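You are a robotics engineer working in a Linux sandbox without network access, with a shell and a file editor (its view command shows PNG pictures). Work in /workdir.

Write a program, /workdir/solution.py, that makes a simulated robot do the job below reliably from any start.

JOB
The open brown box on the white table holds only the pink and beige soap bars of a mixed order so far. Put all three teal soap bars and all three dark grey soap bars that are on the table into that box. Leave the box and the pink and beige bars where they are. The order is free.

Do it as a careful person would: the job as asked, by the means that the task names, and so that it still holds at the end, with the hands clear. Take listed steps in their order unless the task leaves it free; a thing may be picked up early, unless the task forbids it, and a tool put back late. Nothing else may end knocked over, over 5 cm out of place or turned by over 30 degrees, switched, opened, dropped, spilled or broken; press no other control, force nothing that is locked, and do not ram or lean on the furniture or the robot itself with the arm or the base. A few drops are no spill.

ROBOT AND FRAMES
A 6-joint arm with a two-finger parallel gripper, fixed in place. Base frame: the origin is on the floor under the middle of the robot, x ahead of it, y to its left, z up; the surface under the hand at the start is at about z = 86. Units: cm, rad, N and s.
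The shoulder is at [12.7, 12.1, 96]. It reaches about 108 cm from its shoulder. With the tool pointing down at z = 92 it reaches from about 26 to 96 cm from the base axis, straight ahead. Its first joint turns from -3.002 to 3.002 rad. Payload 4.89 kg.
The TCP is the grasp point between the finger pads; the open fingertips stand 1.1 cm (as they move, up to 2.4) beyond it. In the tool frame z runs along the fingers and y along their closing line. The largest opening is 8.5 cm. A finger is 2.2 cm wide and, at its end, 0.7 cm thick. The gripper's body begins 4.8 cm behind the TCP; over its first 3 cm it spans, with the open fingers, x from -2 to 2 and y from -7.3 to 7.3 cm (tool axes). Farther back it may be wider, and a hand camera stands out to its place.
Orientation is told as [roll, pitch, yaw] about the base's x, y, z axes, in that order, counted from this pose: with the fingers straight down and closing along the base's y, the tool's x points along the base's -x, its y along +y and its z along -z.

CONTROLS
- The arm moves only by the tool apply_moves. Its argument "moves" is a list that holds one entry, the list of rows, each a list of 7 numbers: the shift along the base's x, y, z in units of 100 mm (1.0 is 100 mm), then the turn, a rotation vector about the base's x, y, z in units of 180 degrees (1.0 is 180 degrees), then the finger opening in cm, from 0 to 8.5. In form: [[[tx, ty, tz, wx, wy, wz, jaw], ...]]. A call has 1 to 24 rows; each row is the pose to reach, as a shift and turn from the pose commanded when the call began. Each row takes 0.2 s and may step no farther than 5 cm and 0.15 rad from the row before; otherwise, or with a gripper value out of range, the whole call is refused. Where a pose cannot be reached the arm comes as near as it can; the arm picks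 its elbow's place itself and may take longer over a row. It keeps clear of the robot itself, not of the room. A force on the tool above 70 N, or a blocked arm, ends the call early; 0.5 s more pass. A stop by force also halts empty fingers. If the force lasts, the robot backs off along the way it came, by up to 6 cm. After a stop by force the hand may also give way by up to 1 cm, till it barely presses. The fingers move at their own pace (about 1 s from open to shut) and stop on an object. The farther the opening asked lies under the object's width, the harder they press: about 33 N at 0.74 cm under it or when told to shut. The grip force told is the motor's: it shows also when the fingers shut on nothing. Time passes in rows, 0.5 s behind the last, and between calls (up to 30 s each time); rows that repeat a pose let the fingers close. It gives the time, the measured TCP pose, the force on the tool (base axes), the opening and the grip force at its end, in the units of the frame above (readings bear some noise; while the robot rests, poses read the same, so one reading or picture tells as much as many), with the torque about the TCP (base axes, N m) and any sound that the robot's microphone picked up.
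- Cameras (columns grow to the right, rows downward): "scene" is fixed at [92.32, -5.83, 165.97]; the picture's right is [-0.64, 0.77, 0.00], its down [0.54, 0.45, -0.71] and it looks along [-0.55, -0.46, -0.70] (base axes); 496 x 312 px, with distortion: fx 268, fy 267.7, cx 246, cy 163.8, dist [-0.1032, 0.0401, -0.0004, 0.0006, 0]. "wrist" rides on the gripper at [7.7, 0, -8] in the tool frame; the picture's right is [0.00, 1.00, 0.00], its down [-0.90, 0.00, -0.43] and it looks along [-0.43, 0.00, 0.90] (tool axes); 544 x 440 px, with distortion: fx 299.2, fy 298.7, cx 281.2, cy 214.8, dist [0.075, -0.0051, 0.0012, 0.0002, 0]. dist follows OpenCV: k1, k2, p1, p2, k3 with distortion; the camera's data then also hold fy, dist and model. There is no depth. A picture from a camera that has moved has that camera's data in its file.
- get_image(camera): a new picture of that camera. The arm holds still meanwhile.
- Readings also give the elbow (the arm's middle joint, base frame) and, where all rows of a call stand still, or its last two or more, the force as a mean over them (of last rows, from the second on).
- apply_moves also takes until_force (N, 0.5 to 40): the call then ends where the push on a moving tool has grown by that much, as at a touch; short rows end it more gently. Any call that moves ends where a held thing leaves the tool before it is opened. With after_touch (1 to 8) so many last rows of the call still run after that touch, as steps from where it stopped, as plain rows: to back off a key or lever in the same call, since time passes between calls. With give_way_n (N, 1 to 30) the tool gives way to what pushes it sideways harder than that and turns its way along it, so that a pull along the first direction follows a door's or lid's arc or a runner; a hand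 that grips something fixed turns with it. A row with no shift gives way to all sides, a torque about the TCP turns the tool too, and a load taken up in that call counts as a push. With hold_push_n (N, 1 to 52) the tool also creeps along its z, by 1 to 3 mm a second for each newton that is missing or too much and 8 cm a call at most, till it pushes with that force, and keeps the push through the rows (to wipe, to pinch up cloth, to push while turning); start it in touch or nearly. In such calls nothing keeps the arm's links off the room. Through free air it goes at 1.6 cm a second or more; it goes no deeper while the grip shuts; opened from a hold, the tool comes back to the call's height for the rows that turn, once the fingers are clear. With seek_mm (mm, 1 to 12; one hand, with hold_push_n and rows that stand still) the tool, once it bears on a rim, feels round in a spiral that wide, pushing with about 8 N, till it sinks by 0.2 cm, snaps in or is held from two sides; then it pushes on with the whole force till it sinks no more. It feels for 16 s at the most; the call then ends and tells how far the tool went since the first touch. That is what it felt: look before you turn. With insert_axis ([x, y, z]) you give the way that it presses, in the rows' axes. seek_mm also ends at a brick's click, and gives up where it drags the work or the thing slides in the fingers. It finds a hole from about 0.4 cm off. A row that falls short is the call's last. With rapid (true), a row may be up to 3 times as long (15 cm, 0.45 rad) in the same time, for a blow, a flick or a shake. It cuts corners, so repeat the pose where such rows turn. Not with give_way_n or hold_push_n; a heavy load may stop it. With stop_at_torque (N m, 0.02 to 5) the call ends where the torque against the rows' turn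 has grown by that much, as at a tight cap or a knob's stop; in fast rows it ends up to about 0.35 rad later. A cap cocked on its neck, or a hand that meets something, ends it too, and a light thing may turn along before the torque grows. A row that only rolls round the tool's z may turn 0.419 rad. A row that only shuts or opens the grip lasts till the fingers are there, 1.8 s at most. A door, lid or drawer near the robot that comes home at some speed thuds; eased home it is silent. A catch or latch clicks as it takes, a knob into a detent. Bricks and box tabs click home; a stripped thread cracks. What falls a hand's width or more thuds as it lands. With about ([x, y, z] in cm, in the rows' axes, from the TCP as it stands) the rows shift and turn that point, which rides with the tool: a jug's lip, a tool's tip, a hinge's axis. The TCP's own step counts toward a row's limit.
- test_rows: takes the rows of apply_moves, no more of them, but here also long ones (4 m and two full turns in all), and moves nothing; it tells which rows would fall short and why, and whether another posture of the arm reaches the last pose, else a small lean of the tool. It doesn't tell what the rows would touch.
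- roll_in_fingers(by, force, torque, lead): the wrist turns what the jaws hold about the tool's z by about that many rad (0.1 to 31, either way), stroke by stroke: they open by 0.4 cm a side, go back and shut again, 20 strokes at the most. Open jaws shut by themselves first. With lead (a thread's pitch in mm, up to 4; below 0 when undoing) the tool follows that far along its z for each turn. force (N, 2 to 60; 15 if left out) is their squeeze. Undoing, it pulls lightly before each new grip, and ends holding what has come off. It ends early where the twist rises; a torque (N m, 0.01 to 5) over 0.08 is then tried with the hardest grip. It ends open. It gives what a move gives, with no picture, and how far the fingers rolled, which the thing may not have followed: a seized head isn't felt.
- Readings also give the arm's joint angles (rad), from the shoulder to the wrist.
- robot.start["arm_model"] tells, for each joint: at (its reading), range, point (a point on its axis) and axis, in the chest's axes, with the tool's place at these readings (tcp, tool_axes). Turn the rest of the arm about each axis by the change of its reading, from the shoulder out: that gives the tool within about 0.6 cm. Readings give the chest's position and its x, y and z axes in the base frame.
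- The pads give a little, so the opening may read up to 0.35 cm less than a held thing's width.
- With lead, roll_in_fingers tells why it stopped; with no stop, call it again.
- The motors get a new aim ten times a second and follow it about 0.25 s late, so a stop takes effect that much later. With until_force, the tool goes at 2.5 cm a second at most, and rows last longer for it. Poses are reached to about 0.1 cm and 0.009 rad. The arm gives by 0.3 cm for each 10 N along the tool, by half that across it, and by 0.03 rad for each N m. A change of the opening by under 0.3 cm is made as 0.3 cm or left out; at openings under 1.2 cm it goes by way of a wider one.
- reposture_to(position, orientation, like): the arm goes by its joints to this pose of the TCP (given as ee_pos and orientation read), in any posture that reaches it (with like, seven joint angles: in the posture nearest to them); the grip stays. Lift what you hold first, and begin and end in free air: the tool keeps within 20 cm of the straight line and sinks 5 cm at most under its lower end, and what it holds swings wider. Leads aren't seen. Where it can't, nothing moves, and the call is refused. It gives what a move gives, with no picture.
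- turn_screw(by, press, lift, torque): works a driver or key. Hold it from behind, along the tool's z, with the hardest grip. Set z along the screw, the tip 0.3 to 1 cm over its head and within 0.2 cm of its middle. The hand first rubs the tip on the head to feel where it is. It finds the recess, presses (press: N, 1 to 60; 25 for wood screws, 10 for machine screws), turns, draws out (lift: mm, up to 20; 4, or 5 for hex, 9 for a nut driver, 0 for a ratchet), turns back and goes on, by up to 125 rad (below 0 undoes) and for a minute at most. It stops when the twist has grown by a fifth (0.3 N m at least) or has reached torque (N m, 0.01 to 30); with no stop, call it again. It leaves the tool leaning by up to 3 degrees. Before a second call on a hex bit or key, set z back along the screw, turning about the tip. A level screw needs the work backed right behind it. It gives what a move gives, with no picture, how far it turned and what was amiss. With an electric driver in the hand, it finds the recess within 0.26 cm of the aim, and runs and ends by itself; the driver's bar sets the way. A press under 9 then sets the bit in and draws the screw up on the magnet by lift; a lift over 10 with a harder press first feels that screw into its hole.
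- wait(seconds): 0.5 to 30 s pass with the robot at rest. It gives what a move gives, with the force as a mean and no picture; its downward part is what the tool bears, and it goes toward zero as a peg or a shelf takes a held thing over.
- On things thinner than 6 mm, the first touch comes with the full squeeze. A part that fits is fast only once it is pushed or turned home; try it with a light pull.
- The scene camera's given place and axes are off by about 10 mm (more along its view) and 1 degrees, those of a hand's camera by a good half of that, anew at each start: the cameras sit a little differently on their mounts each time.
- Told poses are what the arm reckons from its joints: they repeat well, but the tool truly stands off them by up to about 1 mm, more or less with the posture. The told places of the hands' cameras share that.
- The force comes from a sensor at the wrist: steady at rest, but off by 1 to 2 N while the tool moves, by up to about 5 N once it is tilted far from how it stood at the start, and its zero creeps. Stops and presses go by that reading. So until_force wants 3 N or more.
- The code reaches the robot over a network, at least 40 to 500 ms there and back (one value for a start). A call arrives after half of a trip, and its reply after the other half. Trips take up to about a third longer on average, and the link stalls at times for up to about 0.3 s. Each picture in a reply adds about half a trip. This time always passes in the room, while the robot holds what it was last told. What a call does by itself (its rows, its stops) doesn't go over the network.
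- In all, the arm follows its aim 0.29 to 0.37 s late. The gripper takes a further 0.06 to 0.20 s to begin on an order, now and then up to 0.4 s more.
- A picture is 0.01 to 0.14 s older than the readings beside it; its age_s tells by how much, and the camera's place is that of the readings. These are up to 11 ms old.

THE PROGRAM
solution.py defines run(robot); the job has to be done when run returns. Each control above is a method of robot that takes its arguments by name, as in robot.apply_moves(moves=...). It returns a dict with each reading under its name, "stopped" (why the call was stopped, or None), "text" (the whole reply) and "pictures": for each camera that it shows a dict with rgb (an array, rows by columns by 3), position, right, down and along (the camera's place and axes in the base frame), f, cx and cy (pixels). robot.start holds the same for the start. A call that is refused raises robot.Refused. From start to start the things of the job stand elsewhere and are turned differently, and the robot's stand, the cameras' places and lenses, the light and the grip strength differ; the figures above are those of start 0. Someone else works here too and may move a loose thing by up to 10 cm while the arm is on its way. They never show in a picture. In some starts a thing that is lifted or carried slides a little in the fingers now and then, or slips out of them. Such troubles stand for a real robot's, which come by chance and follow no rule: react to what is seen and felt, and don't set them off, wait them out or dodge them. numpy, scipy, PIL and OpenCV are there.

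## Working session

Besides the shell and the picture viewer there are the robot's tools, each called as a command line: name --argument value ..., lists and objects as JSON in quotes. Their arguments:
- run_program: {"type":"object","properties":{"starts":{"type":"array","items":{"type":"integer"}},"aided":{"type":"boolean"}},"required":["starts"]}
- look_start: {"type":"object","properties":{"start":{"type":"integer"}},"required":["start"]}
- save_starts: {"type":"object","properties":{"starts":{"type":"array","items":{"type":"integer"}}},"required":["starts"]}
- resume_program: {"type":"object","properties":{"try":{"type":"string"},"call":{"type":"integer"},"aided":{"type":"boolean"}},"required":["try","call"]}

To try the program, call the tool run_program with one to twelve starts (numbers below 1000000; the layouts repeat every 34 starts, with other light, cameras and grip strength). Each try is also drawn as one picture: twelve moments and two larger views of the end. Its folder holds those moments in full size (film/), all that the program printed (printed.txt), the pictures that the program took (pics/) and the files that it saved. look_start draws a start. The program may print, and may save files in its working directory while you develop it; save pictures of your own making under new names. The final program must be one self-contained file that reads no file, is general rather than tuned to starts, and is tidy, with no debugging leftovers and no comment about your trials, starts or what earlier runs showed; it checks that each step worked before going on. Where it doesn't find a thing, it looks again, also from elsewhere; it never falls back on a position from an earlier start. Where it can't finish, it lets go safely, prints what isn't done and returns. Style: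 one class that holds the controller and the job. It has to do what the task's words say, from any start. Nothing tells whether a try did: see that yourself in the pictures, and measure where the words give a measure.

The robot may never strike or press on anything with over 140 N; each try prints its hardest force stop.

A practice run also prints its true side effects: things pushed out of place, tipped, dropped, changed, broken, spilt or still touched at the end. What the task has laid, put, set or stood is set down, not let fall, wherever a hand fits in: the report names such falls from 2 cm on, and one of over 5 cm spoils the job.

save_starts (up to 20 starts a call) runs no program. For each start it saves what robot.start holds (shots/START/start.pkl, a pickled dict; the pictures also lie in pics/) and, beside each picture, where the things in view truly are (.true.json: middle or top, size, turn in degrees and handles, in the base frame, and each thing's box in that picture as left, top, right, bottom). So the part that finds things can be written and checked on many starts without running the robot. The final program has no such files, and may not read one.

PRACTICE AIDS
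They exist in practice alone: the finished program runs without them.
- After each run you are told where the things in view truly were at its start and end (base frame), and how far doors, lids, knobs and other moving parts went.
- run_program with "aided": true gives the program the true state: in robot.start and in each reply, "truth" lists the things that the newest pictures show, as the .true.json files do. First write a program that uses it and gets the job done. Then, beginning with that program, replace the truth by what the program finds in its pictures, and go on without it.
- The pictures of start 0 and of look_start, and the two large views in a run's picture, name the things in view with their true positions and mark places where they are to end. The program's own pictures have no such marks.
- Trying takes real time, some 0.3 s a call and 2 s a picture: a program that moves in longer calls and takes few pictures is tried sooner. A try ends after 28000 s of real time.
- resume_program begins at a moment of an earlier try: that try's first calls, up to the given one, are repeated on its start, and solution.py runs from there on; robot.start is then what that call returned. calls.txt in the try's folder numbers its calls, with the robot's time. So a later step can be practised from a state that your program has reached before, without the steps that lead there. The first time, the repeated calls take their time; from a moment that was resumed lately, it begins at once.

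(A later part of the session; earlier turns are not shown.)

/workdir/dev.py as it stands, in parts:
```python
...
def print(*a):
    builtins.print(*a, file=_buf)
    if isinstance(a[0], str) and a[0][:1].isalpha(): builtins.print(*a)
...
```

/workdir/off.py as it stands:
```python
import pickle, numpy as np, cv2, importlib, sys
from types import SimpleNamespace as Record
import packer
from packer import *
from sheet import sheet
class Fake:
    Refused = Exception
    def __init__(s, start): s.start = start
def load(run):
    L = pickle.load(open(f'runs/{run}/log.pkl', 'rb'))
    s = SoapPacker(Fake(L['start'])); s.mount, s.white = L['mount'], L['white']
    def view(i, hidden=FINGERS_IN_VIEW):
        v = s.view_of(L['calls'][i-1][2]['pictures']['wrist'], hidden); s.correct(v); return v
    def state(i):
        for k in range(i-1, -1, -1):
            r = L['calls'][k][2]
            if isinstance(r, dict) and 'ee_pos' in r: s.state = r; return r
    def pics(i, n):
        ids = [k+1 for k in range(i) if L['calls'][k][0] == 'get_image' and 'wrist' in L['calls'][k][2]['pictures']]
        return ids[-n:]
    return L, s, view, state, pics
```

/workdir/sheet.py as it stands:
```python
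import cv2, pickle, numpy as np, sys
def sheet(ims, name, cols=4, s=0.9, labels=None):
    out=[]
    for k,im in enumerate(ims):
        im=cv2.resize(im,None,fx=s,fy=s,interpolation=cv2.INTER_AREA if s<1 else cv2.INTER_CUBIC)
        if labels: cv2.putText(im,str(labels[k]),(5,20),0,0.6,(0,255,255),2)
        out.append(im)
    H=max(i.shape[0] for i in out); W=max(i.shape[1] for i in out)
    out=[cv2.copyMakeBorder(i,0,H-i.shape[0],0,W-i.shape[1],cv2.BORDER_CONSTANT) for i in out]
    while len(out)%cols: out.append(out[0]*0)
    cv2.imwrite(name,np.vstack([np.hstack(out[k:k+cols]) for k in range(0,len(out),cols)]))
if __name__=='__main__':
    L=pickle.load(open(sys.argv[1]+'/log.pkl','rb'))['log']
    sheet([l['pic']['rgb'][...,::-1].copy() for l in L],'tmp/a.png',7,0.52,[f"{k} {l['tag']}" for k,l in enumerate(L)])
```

run_program --starts '[3,19,12,5,18,20]' --aided true

```text
start 3: the program ran to its end; ended at 572 s after 337 calls; force stops 0; side effects: none; picture: runs/010_start3/film.png
truly, at the start (base frame, cm): soap bar middle [35.6, -76.5, 87.0], turned 48.0 degrees; storage box middle [18.4, -60.8, 93.0], turned -135.0 degrees; soap bar middle [28.4, -40.0, 87.0], turned -20.0 degrees; soap bar middle [56.3, -47.0, 89.1], turned -167.0 degrees; soap bar middle [61.9, -52.4, 89.1], turned 23.0 degrees; soap bar middle [73.0, -44.6, 89.1], turned 160.0 degrees; soap bar middle [65.9, -60.3, 88.6], turned 167.0 degrees; left box-two latch middle [28.9, -50.3, 98.2], turned to 170.0 degrees (shut 0.0, open 170.0); right box-two latch middle [7.9, -71.3, 98.2], turned to 170.0 degrees (shut 0.0, open 170.0); soap bar middle [20.1, -54.2, 87.3], turned -135.0 degrees; soap bar middle [11.8, -62.5, 87.3], turned -135.0 degrees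; soap bar middle [25.0, -59.1, 87.3], turned -135.0 degrees; soap bar middle [16.7, -67.4, 87.3], turned -135.0 degrees
truly, at the end (base frame, cm): soap bar middle [16.3, -64.5, 91.5], turned 136.0 degrees; storage box middle [18.4, -60.8, 93.0], turned -135.0 degrees; soap bar middle [21.3, -57.7, 93.6], turned -46.0 degrees; soap bar middle [20.7, -57.0, 91.5], turned 135.0 degrees; soap bar middle [16.0, -64.2, 93.6], turned -44.0 degrees; soap bar middle [21.5, -57.7, 89.4], turned 135.0 degrees; soap bar middle [15.6, -63.8, 89.4], turned 135.0 degrees; right box-two latch middle [7.9, -71.3, 98.2], turned to 170.0 degrees (shut 0.0, open 170.0); left box-two latch middle [28.9, -50.3, 98.2], turned to 170.0 degrees (shut 0.0, open 170.0); soap bar middle [16.7, -67.4, 87.3], turned -135.0 degrees; soap bar middle [25.0, -59.1, 87.3], turned -135.0 degrees; soap bar middle [11.8, -62.5, 87.3], turned -135.0 degrees; soap bar middle [20.1, -54.2, 87.3], turned -135.0 degrees; soap bar middle [55.5, -79.2, 89.1], turned 178.0 degrees; soap bar middle [54.2, -54.3, 87.0], turned 151.0 degrees
truly, parts that move: left box-two latch turns from 0 (shut) to 170 (open) degrees: 170 at the start, 170 to 170 on the way, 170 at the end; right box-two latch turns from 0 (shut) to 170 (open) degrees: 170 at the start, 170 to 170 on the way, 170 at the end
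Looking again: a teal bar is hemmed in, others go first.
Looking again: a teal bar is hemmed in, others go first.
Looking again: a dark grey bar is hemmed in, others go first.
Done: all teal and dark grey bars lie in the box.
cpu 94

start 19: the program ran to its end; ended at 535 s after 262 calls; force stops 0; side effects: none; picture: runs/010_start19/film.png
truly, at the start (base frame, cm): soap bar middle [53.7, -65.5, 87.0], turned 30.0 degrees; storage box middle [27.7, -57.4, 93.0], turned 12.0 degrees; soap bar middle [32.3, -25.1, 87.0], turned -3.0 degrees; soap bar middle [66.9, -43.5, 89.1], turned -167.0 degrees; soap bar middle [72.5, -48.9, 89.1], turned 23.0 degrees; soap bar middle [83.6, -41.1, 89.1], turned 160.0 degrees; soap bar middle [76.5, -56.8, 88.6], turned 167.0 degrees; right box-two latch middle [42.3, -54.4, 98.2], turned to 170.0 degrees (shut 0.0, open 170.0)
truly, at the end (base frame, cm): soap bar middle [23.9, -58.5, 91.5], turned -79.0 degrees; storage box middle [27.7, -57.4, 93.0], turned 12.0 degrees; soap bar middle [31.8, -55.3, 93.6], turned -78.0 degrees; soap bar middle [23.5, -57.4, 93.6], turned -76.0 degrees; soap bar middle [31.7, -56.5, 89.4], turned -79.0 degrees; soap bar middle [32.1, -57.3, 91.5], turned 102.0 degrees; left box-two latch middle [13.2, -60.4, 98.2], turned to 170.0 degrees (shut 0.0, open 170.0); right box-two latch middle [42.3, -54.4, 98.2], turned to 170.0 degrees (shut 0.0, open 170.0); soap bar middle [22.7, -62.0, 87.3], turned 12.0 degrees; soap bar middle [34.2, -59.7, 87.3], turned 12.0 degrees; soap bar middle [21.3, -55.2, 87.3], turned 12.0 degrees; soap bar middle [32.8, -52.8, 87.3], turned 12.0 degrees
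truly, parts that move: right box-two latch turns from 0 (shut) to 170 (open) degrees: 170 at the start, 170 to 170 on the way, 170 at the end; left box-two latch turns from 0 (shut) to 170 (open) degrees: 170 at the start, 170 to 170 on the way, 170 at the end
Looking again: a teal bar is hemmed in, others go first.
Done: all teal and dark grey bars lie in the box.
cpu 77

start 12: the program ran to its end; ended at 650 s after 310 calls; force stops 0; side effects: none; picture: runs/010_start12/film.png
truly, at the start (base frame, cm): soap bar middle [37.8, -68.4, 87.0], turned 1.0 degrees; storage box middle [18.4, -53.7, 93.0], turned -135.0 degrees; soap bar middle [16.6, -23.6, 87.0], turned -150.0 degrees; soap bar middle [56.3, -39.9, 89.1], turned -167.0 degrees; soap bar middle [61.9, -45.4, 89.1], turned 23.0 degrees; soap bar middle [73.0, -37.5, 89.1], turned 160.0 degrees; soap bar middle [65.9, -53.2, 88.6], turned 167.0 degrees; left box-two latch middle [28.9, -43.2, 98.2], turned to 170.0 degrees (shut 0.0, open 170.0); soap bar middle [20.1, -47.1, 87.3], turned -135.0 degrees
truly, at the end (base frame, cm): soap bar middle [16.1, -57.6, 91.5], turned -44.0 degrees; storage box middle [18.4, -53.7, 93.0], turned -135.0 degrees; soap bar middle [22.2, -51.6, 91.5], turned -44.0 degrees; soap bar middle [15.4, -57.0, 93.6], turned 136.0 degrees; soap bar middle [21.2, -50.4, 93.6], turned -44.0 degrees; soap bar middle [15.3, -56.9, 89.4], turned 136.0 degrees; soap bar middle [20.6, -50.2, 89.4], turned 136.0 degrees; right box-two latch middle [7.9, -64.2, 98.2], turned to 170.0 degrees (shut 0.0, open 170.0); left box-two latch middle [28.9, -43.2, 98.2], turned to 170.0 degrees (shut 0.0, open 170.0); soap bar middle [16.7, -60.3, 87.3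], turned -135.0 degrees; soap bar middle [25.0, -52.1, 87.3], turned -135.0 degrees; soap bar middle [11.8, -55.4, 87.3], turned -135.0 degrees; soap bar middle [20.1, -47.1, 87.3], turned -135.0 degrees; soap bar middle [55.5, -72.1, 89.1], turned 178.0 degrees; soap bar middle [54.2, -47.2, 87.0], turned 151.0 degrees
truly, parts that move: left box-two latch turns from 0 (shut) to 170 (open) degrees: 170 at the start, 170 to 170 on the way, 170 at the end; right box-two latch turns from 0 (shut) to 170 (open) degrees: 170 at the start, 170 to 170 on the way, 170 at the end
Looking again: a teal bar is hemmed in, others go first.
Looking again: a teal bar is hemmed in, others go first.
Looking again: the bar has slipped out of the fingers.
Done: all teal and dark grey bars lie in the box.
cpu 93

start 5: the program ran to its end; ended at 565 s after 309 calls; force stops 0; side effects: none; picture: runs/010_start5/film.png
truly, at the start (base frame, cm): 
truly, at the end (base frame, cm): soap bar middle [26.8, -60.9, 91.5], turned 134.0 degrees; storage box middle [29.0, -57.3, 93.0], turned -135.0 degrees; soap bar middle [33.1, -55.4, 91.5], turned -46.0 degrees; soap bar middle [31.6, -54.1, 93.6], turned -45.0 degrees; soap bar middle [26.0, -60.3, 93.6], turned -45.0 degrees; soap bar middle [32.6, -54.9, 89.4], turned 135.0 degrees; soap bar middle [26.3, -60.5, 89.4], turned 134.0 degrees; right box-two latch middle [18.5, -67.8, 98.2], turned to 170.0 degrees (shut 0.0, open 170.0); left box-two latch middle [39.5, -46.8, 98.2], turned to 170.0 degrees (shut 0.0, open 170.0); soap bar middle [27.3, -63.9, 87.3], turned -135.0 degrees; soap bar middle [35.6, -55.6, 87.3], turned -135.0 degrees; soap bar middle [22.4, -59.0, 87.3], turned -135.0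 degrees; soap bar middle [30.7, -50.7, 87.3], turned -135.0 degrees; soap bar middle [66.1, -75.7, 89.1], turned 178.0 degrees; soap bar middle [64.8, -50.7, 87.0], turned 151.0 degrees
truly, parts that move: left box-two latch turns from 0 (shut) to 170 (open) degrees: 170 at the start, 170 to 170 on the way, 170 at the end; right box-two latch turns from 0 (shut) to 170 (open) degrees: 170 at the start, 170 to 170 on the way, 170 at the end
Looking again: a teal bar is hemmed in, others go first.
Looking again: a teal bar is hemmed in, others go first.
Done: all teal and dark grey bars lie in the box.
cpu 85

start 18: the program ran to its end; ended at 557 s after 361 calls; force stops 0; side effects: box was pushed out of place; picture: runs/010_start18/film.png
truly, at the start (base frame, cm): 
truly, at the end (base frame, cm): soap bar middle [12.8, -79.8, 91.5], turned 149.0 degrees; storage box middle [14.2, -75.6, 93.0], turned -121.0 degrees; soap bar middle [16.6, -72.1, 93.6], turned 149.0 degrees; soap bar middle [12.0, -79.4, 93.6], turned 149.0 degrees; soap bar middle [15.1, -71.5, 91.5], turned -31.0 degrees; soap bar middle [16.7, -72.3, 89.4], turned 150.0 degrees; soap bar middle [12.9, -79.9, 89.4], turned 149.0 degrees; right box-two latch middle [6.6, -88.4, 98.2], turned to 170.0 degrees (shut 0.0, open 170.0); left box-two latch middle [21.7, -62.8, 100.0], turned to 54.3 degrees (shut 0.0, open 170.0); soap bar middle [14.2, -82.4, 87.3], turned -121.0 degrees; soap bar middle [20.2, -72.3, 87.3], turned -121.0 degrees; soap bar middle [8.2, -78.9, 87.3], turned -121.0 degrees; soap bar middle [14.2, -68.8, 87.3], turned -121.0 degrees; box lid middle [33.9, -106.1, 86.7], turned -135.0 degrees
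truly, parts that move: left box-two latch turns from 0 (shut) to 170 (open) degrees: 170 at the start, 54.2 to 170 on the way, 54.3 at the end; right box-two latch turns from 0 (shut) to 170 (open) degrees: 170 at the start, 170 to 170 on the way, 170 at the end
Looking again: a teal bar is hemmed in, others go first.
Looking again: a teal bar is hemmed in, others go first.
Looking again: a dark grey bar has been moved.
Done: all teal and dark grey bars lie in the box.
cpu 98

start 20: the program ran to its end; ended at 507 s after 330 calls; force stops 0; side effects: none; picture: runs/010_start20/film.png
truly, at the start (base frame, cm): 
truly, at the end (base frame, cm): soap bar middle [25.8, -62.6, 91.5], turned 134.0 degrees; storage box middle [21.9, -64.3, 93.0], turned -135.0 degrees; soap bar middle [19.5, -68.0, 91.5], turned -46.0 degrees; soap bar middle [18.8, -67.4, 93.6], turned 134.0 degrees; soap bar middle [25.5, -62.0, 93.6], turned -44.0 degrees; soap bar middle [25.3, -62.1, 89.4], turned 136.0 degrees; soap bar middle [19.5, -68.3, 89.4], turned 136.0 degrees; right box-two latch middle [11.4, -74.8, 98.2], turned to 170.0 degrees (shut 0.0, open 170.0); left box-two latch middle [32.4, -53.8, 98.2], turned to 170.0 degrees (shut 0.0, open 170.0); soap bar middle [20.3, -70.9, 87.3], turned -135.0 degrees; soap bar middle [28.5, -62.7, 87.3], turned -135.0 degrees; soap bar middle [15.3, -66.0, 87.3], turned -135.0 degrees; soap bar middle [23.6, -57.7, 87.3], turned -135.0 degrees; soap bar middle [59.0, -82.7, 89.1], turned 178.0 degrees; soap bar middle [57.7, -57.8, 87.0], turned 151.0 degrees
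truly, parts that move: right box-two latch turns from 0 (shut) to 170 (open) degrees: 170 at the start, 170 to 170 on the way, 170 at the end; left box-two latch turns from 0 (shut) to 170 (open) degrees: 170 at the start, 170 to 170 on the way, 170 at the end
Looking again: a teal bar is hemmed in, others go first.
Looking again: a teal bar is hemmed in, others go first.
Done: all teal and dark grey bars lie in the box.
cpu 89
```

```bash
cd /workdir; grep -n -v "match \|LAY\|jaw\|  bar " runs/010_start18/dev.txt | cut -c1-220
```

```text
1:[1 0s] box 1 [ 25.42 -61.67] 44.0 score 1.39
2:[46 50s] mount [ 0.36 -0.01  0.25] [-0.31  0.24 -0.11] white [147. 154. 161.]
3:[46 50s] box 15 [ 25.56 -60.82] 44.5 score 1.68
10:[54 76s] box 4 [ 25.46 -60.92] 44.5 score 1.61
15:[62 88s] MEASURED teal [ 68.9  -52.64  89.18] rpy [ 1. -0. 22.] s=1.01 own=0.84 con=1.85
16:[63 88s] GRASP teal [ 72.2 -51.6  90.2] in bar [ 3.5  -0.28  1.05] rpy [ 0.02 -0.    0.39] open 7.85 bite 0.85 cost 2.49 gap 20.8  1.6s
17:Looking again: a teal bar is hemmed in, others go first.
19:[71 101s] MEASURED teal [ 80.01 -44.74  89.21] rpy [ -0.   0. 159.] s=0.88 own=0.71 con=2.05
20:[72 101s] GRASP teal [ 80.9 -45.1  90.3] in bar [-1.   -0.    1.05] rpy [ 0.   -0.   -0.36] open 8.40 bite 0.85 cost 0.22 gap 31.8  1.5s
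26:[82 130s] box in place False
31:[90 138s] box 4 [ 25.46 -60.92] 45.5 score 0.98
33:   [94] t=150.3 [29.39, -58.96, 90.7] [-0.4, -0.1, 0.3] 6.08 ['stopped in row 11: touch']
35:[104 161s] box 4 [ 25.46 -60.92] 44.5 score 1.61
36:[104 161s] growth 85.4
40:[112 172s] MEASURED teal [ 63.31 -47.14  89.16] rpy [ 1. -0. 12.] s=0.99 own=0.83 con=1.81
41:[121 172s] GRASP teal [ 60.4 -47.5  90.4] in bar [-2.94  0.27  1.29] rpy [0.02 0.3  0.22] open 7.85 bite 0.85 cost 2.02 gap 13.5  1.6s
42:Looking again: a teal bar is hemmed in, others go first.
45:[129 186s] MEASURED dark grey [ 72.87 -60.41  88.53] rpy [ 20.  -9. 167.] s=0.91 own=0.83 con=2.34
46:[130 186s] GRASP dark grey [ 75.3 -60.6  89.3] in bar [-2.22  0.12  1.2 ] rpy [-0.35  0.02 -0.17] open 7.55 bite 0.85 cost 1.70 gap 23.9  1.4s
52:[140 216s] box in place False
57:[148 223s] box 4 [ 25.46 -61.02] 45.0 score 0.89
59:   [152] t=235.4 [24.6, -66.2, 90.67] [-0.9, -0.3, 0.6] 6.08 ['stopped in row 11: touch']
61:[162 246s] box 4 [ 25.46 -60.92] 44.5 score 1.61
62:[162 246s] growth 75.1
64:[170 257s] MEASURED dark grey [ 31.33 -38.68  87.11] rpy [ -1.  -0. 130.] s=0.82 own=0.63 con=3.24
65:[177 257s] GRASP dark grey [ 29.2 -36.2  88.3] in bar [ 3.22 -0.    1.2 ] rpy [ 0.01  0.16 -0.86] open 8.40 bite 0.85 cost 1.33 gap 1.2  1.1s
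67:Looking again: a dark grey bar has been moved.
69:[189 283s] MEASURED dark grey [ 44.07 -76.77  87.01] rpy [ -1.  -0. 137.] s=0.84 own=0.68 con=3.15
70:[190 283s] GRASP dark grey [ 44.1 -76.8  88.2] in bar [-0.    0.    1.15] rpy [ 0.01  0.01 -0.74] open 8.40 bite 0.76 cost 0.35 gap 4.0  1.3s
76:[200 310s] box in place False
81:[208 317s] box 4 [ 25.46 -61.02] 44.5 score 1.00
83:   [212] t=329.0 [23.06, -64.62, 92.76] [-0.8, -0.5, 0.5] 6.08 ['stopped in row 11: touch']
85:[222 339s] box 4 [ 25.36 -61.02] 44.5 score 1.66
86:[222 339s] growth 93.5
89:[230 351s] MEASURED teal [ 68.78 -52.51  89.22] rpy [-0. -0. 20.] s=0.97 own=0.84 con=1.72
90:[231 351s] GRASP teal [ 72.3 -51.2  90.5] in bar [3.79 0.   1.26] rpy [-0.    0.15  0.36] open 8.40 bite 0.78 cost 2.39 gap 22.5  1.3s
96:[241 378s] box in place False
101:[249 385s] box 4 [ 25.46 -61.02] 44.5 score 0.77
103:   [252] t=395.7 [29.79, -59.62, 93.46] [-0.5, -0.2, -1.7] 6.08 ['stopped in row 13: touch']
105:[262 406s] box 4 [ 25.36 -61.02] 44.5 score 1.66
106:[262 406s] growth 118.5
108:[270 417s] MEASURED teal [ 63.35 -47.16  89.14] rpy [-1. -0. 13.] s=1.04 own=0.83 con=1.84
109:[271 417s] GRASP teal [ 63.3 -47.1  90.2] in bar [-0.    0.    1.05] rpy [-0.01 -0.    0.23] open 8.40 bite 0.85 cost 0.07 gap 13.3  1.4s
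115:[281 444s] box in place False
120:[289 451s] box 4 [ 25.46 -61.02] 44.5 score 1.00
122:   [292] t=461.2 [22.34, -63.95, 94.8] [-0.6, -0.3, -1.1] 6.08 ['stopped in row 11: touch']
124:[302 471s] box 4 [ 25.36 -61.02] 44.5 score 1.65
125:[302 471s] growth 116.2
128:[318 491s] MEASURED dark grey [ 37.05 -45.37  87.05] rpy [  1.  -0. 131.] s=0.89 own=0.68 con=3.46
129:[321 491s] GRASP dark grey [ 34.2 -41.7  88.8] in bar [ 4.66 -0.18  1.76] rpy [-0.15 -0.59 -0.77] open 8.40 bite 0.40 cost 43.13 gap 0.5  0.5s
135:[331 518s] box in place False
140:[339 525s] box 4 [ 16.86 -71.22] 59.0 score 0.51
145:[347 533s] box 4 [ 14.26 -75.52] 59.5 score 1.24
147:   [351] t=546.1 [12.81, -69.81, 95.45] [-1.6, 0.2, 0.9] 6.08 ['stopped in row 3:  touch']
149:[361 557s] box 4 [ 14.36 -75.42] 59.5 score 1.64
150:[361 557s] growth 106.2
151:Done: all teal and dark grey bars lie in the box.
152:cpu 98
```

View /workdir/runs/010_start18/film.png

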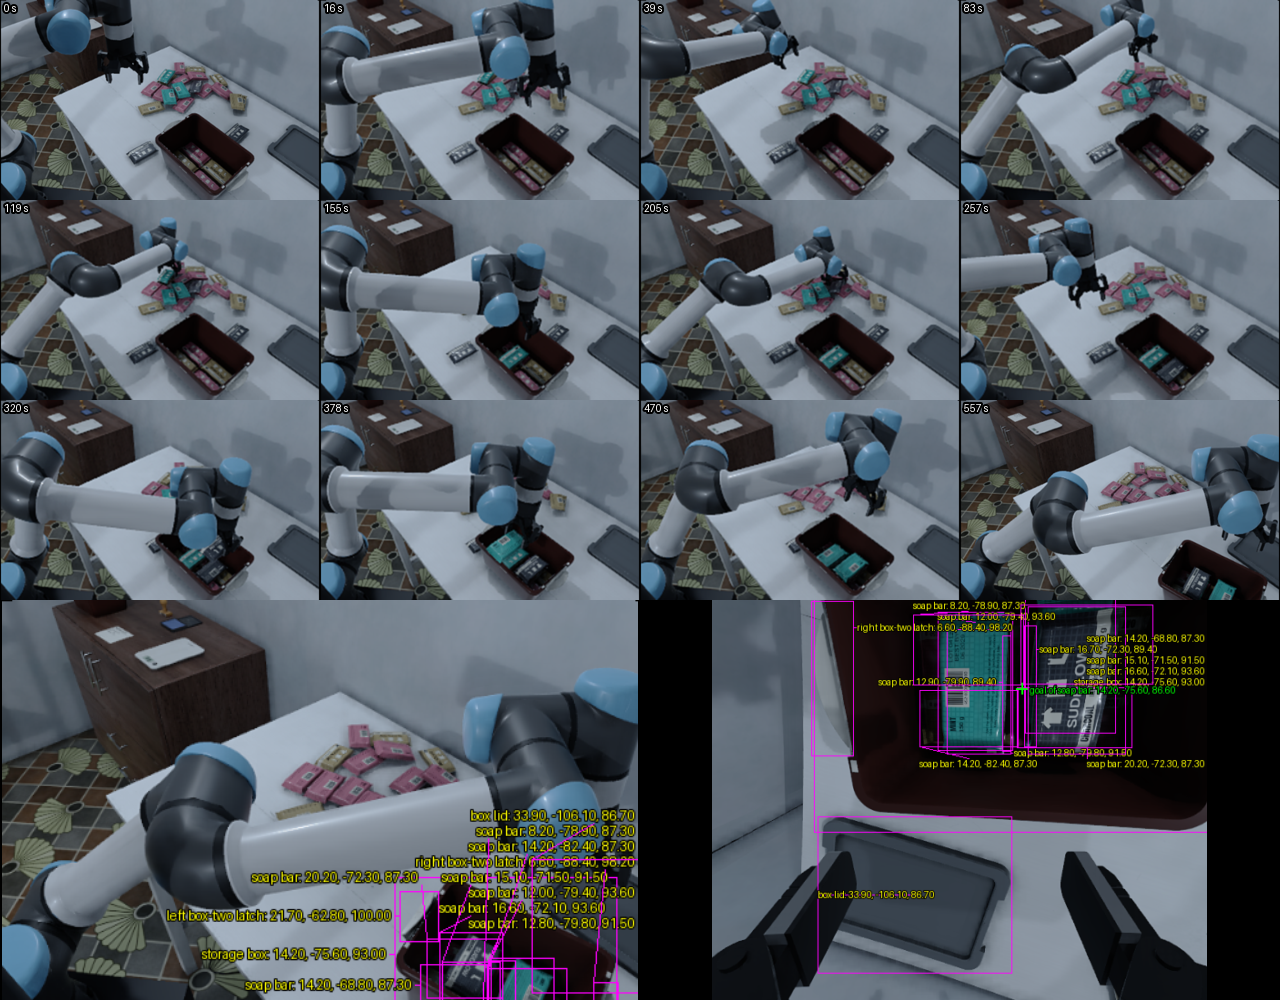

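```bash
cd /workdir && sed -n 126,147p runs/010_start18/dev.txt | cut -c1-200; python3 - <<'EOF'
from off import *
L,s,view,state,pics=load('010_start18')
for i in range(321,348):
    n,kw,r=L['calls'][i]
    if n=='apply_moves': print(i+1,len(kw['moves'][0]),r['time_s'],r['ee_pos'],r['orientation'],r['force'],r['width'],r['joint angles'])
    elif n=='get_image': print(i+1,[(t['name'],t['centre']) for t in r['truth'] if 'box' in t['name']])
ids=pics(333,6)
sheet([L['calls'][i-1][2]['pictures']['wrist']['rgb'][...,::-1].copy() for i in ids],'tmp/a.png',3,1.0,ids)
EOF
```

```text
[310 482s]   bar dark grey [ 37.05 -45.97  87.03] rpy [ -0.  -0. 132.] s=0.85 own=0.61 con=2.65
[318 491s]   bar dark grey [ 37.05 -45.37  87.05] rpy [  1.  -0. 130.] s=0.89 own=0.68 con=3.46
[318 491s] MEASURED dark grey [ 37.05 -45.37  87.05] rpy [  1.  -0. 131.] s=0.89 own=0.68 con=3.46
[321 491s] GRASP dark grey [ 34.2 -41.7  88.8] in bar [ 4.66 -0.18  1.76] rpy [-0.15 -0.59 -0.77] open 8.40 bite 0.40 cost 43.13 gap 0.5  0.5s
[324 505s] match  [ 0.05 -0.03  0.    0.    0.    0.  ] 0.79
[326 510s] match  [ 0.    0.02 -0.04  0.    0.    0.  ] 0.53
[327 512s] jaw 4.8 [34.09, -41.69, 88.87] 6.19 43.1 [-2.0, 0.4, 0.1]
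[329 515s] LAY [ 4.2   4.17 97.55] [ 0.   -0.38 -0.79] gap 1.03 cost 8.77
[331 518s] match hand [-0.25  0.45 -1.2   0.    0.33 -0.08] 0.39
[331 518s] box in place False
[333 520s] match hand [ 0.9   0.   -1.16  0.    0.15 -0.04] 0.28
[335 522s] match hand [-0.32  0.4  -1.2   0.    0.32 -0.08] 0.39
[337 523s] match hand [-1.35  0.33 -0.9   0.    0.31 -0.06] 0.38
[339 525s] match hand [-1.37  0.28 -0.9   0.    0.31 -0.05] 0.39
[339 525s] box 4 [ 16.86 -71.22] 59.0 score 0.51
[341 528s] match hand [-2.   -0.4   0.9   0.    0.38 -0.17] 0.38
[343 530s] match hand [-1.73  0.35 -0.04  0.    0.49 -0.11] 0.36
[345 532s] match hand [-0.23  0.37 -1.2   0.    0.4  -0.08] 0.41
[347 533s] match hand [ 0.85 -0.1  -0.94  0.   -0.22  0.07] 0.33
[347 533s] box 4 [ 14.26 -75.52] 59.5 score 1.24
[347 533s] LAY [ 4.2   4.17 97.55] [ 0.   -0.38 -0.53] gap 1.03 cost 8.77
   [351] t=546.1 [12.81, -69.81, 95.45] [-1.6, 0.2, 0.9] 6.08 ['stopped in row 3:  touch']
322 17 499.2 [32.46, -38.79, 105.98] [-0.146, -0.593, -0.768] [-1.6, 0.6, -0.5] 8.51 [-1.365, -0.333, 0.0, 2.32, 2.567, 1.379, -0.496]
323 17 505.0 [32.4, -38.82, 93.73] [-0.148, -0.579, -0.775] [-1.9, 0.3, -0.4] 8.51 [-1.36, -0.07, 0.0, 2.515, 3.018, 1.395, -0.487]
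324 []
325 18 509.6 [34.1, -41.7, 88.86] [-0.148, -0.592, -0.766] [-1.5, 0.3, -0.6] 8.51 [-1.335, 0.173, 0.0, 2.484, 3.243, 1.396, -0.471]
326 []
327 3 511.7 [34.09, -41.69, 88.87] [-0.148, -0.592, -0.766] [-2.0, 0.4, 0.1] 6.19 [-1.335, 0.173, 0.0, 2.484, 3.243, 1.398, -0.471]
328 []
329 13 515.2 [32.43, -38.78, 106.02] [-0.146, -0.59, -0.775] [-1.5, 0.5, -2.5] 6.12 [-1.363, -0.333, 0.0, 2.316, 2.564, 1.386, -0.487]
330 9 517.8 [21.91, -57.38, 109.98] [0.01, 0.148, -0.791] [1.3, 1.7, -1.9] 6.12 [-1.491, 0.293, 0.0, 1.318, 1.491, 1.658, -0.693]
331 [('storage box', [14.5, -75.1, 93.0]), ('left box-two latch', [22.3, -62.0, 99.6]), ('right box-two latch', [6.8, -87.8, 98.2])]
332 5 519.8 [21.77, -63.2, 118.01] [-0.012, 0.204, -0.794] [-0.3, -0.1, -1.9] 6.12 [-1.482, 0.494, 0.0, 0.826, 1.168, 1.709, -0.677]
333 [('storage box', [14.2, -75.6, 93.0]), ('left box-two latch', [21.7, -62.8, 100.0]), ('right box-two latch', [6.6, -88.4, 98.2])]
334 4 521.6 [28.2, -58.12, 118.0] [-0.002, 0.199, -0.792] [-0.7, -0.8, -1.8] 6.12 [-1.379, 0.414, 0.0, 0.941, 1.189, 1.682, -0.578]
335 [('storage box', [14.2, -75.6, 93.0]), ('left box-two latch', [21.7, -62.8, 100.0]), ('right box-two latch', [6.6, -88.4, 98.2])]
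336 3 523.3 [30.99, -62.53, 117.96] [0.002, 0.204, -0.801] [-0.4, -0.3, -1.6] 6.12 [-1.353, 0.585, 0.0, 0.675, 1.086, 1.676, -0.543]
337 [('storage box', [14.2, -75.6, 93.0]), ('left box-two latch', [21.7, -62.8, 100.0]), ('right box-two latch', [6.6, -88.4, 98.2])]
338 3 524.9 [26.63, -65.93, 117.98] [0.0, 0.195, -0.794] [0.1, -0.2, -2.0] 6.12 [-1.422, 0.637, 0.0, 0.59, 1.068, 1.684, -0.62]
339 [('storage box', [14.2, -75.6, 93.0]), ('left box-two latch', [21.7, -62.8, 100.0]), ('right box-two latch', [6.6, -88.4, 98.2])]
340 7 527.7 [13.28, -73.28, 117.99] [-0.028, 0.162, -0.798] [-0.3, -0.3, -1.9] 6.12 [-1.609, 0.766, 0.0, 0.38, 1.054, 1.709, -0.808]
341 [('storage box', [14.2, -75.6, 93.0]), ('left box-two latch', [21.7, -62.8, 100.0]), ('right box-two latch', [6.6, -88.4, 98.2])]
342 4 529.8 [19.68, -68.41, 118.07] [-0.002, 0.204, -0.792] [-0.6, -0.7, -1.6] 6.12 [-1.518, 0.66, 0.0, 0.553, 1.061, 1.707, -0.716]
343 [('storage box', [14.2, -75.6, 93.0]), ('left box-two latch', [21.7, -62.8, 100.0]), ('right box-two latch', [6.6, -88.4, 98.2])]
344 3 531.5 [22.48, -72.67, 117.98] [-0.052, 0.111, -0.801] [-0.9, -0.2, -2.1] 6.12 [-1.492, 0.75, 0.0, 0.415, 1.114, 1.682, -0.691]
345 [('storage box', [14.2, -75.6, 93.0]), ('left box-two latch', [21.7, -62.8, 100.0]), ('right box-two latch', [6.6, -88.4, 98.2])]
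346 3 533.2 [18.19, -76.09, 117.99] [-0.115, 0.035, -0.806] [-0.6, -0.6, -2.2] 6.12 [-1.553, 0.731, 0.0, 0.478, 1.262, 1.679, -0.75]
347 [('storage box', [14.2, -75.6, 93.0]), ('left box-two latch', [21.7, -62.8, 100.0]), ('right box-two latch', [6.6, -88.4, 98.2])]
348 7 536.0 [12.81, -69.83, 105.02] [-0.002, -0.382, -0.538] [-1.0, 0.5, -1.7] 6.12 [-1.792, 0.38, 0.0, 1.429, 1.936, 1.208, -1.23]
```

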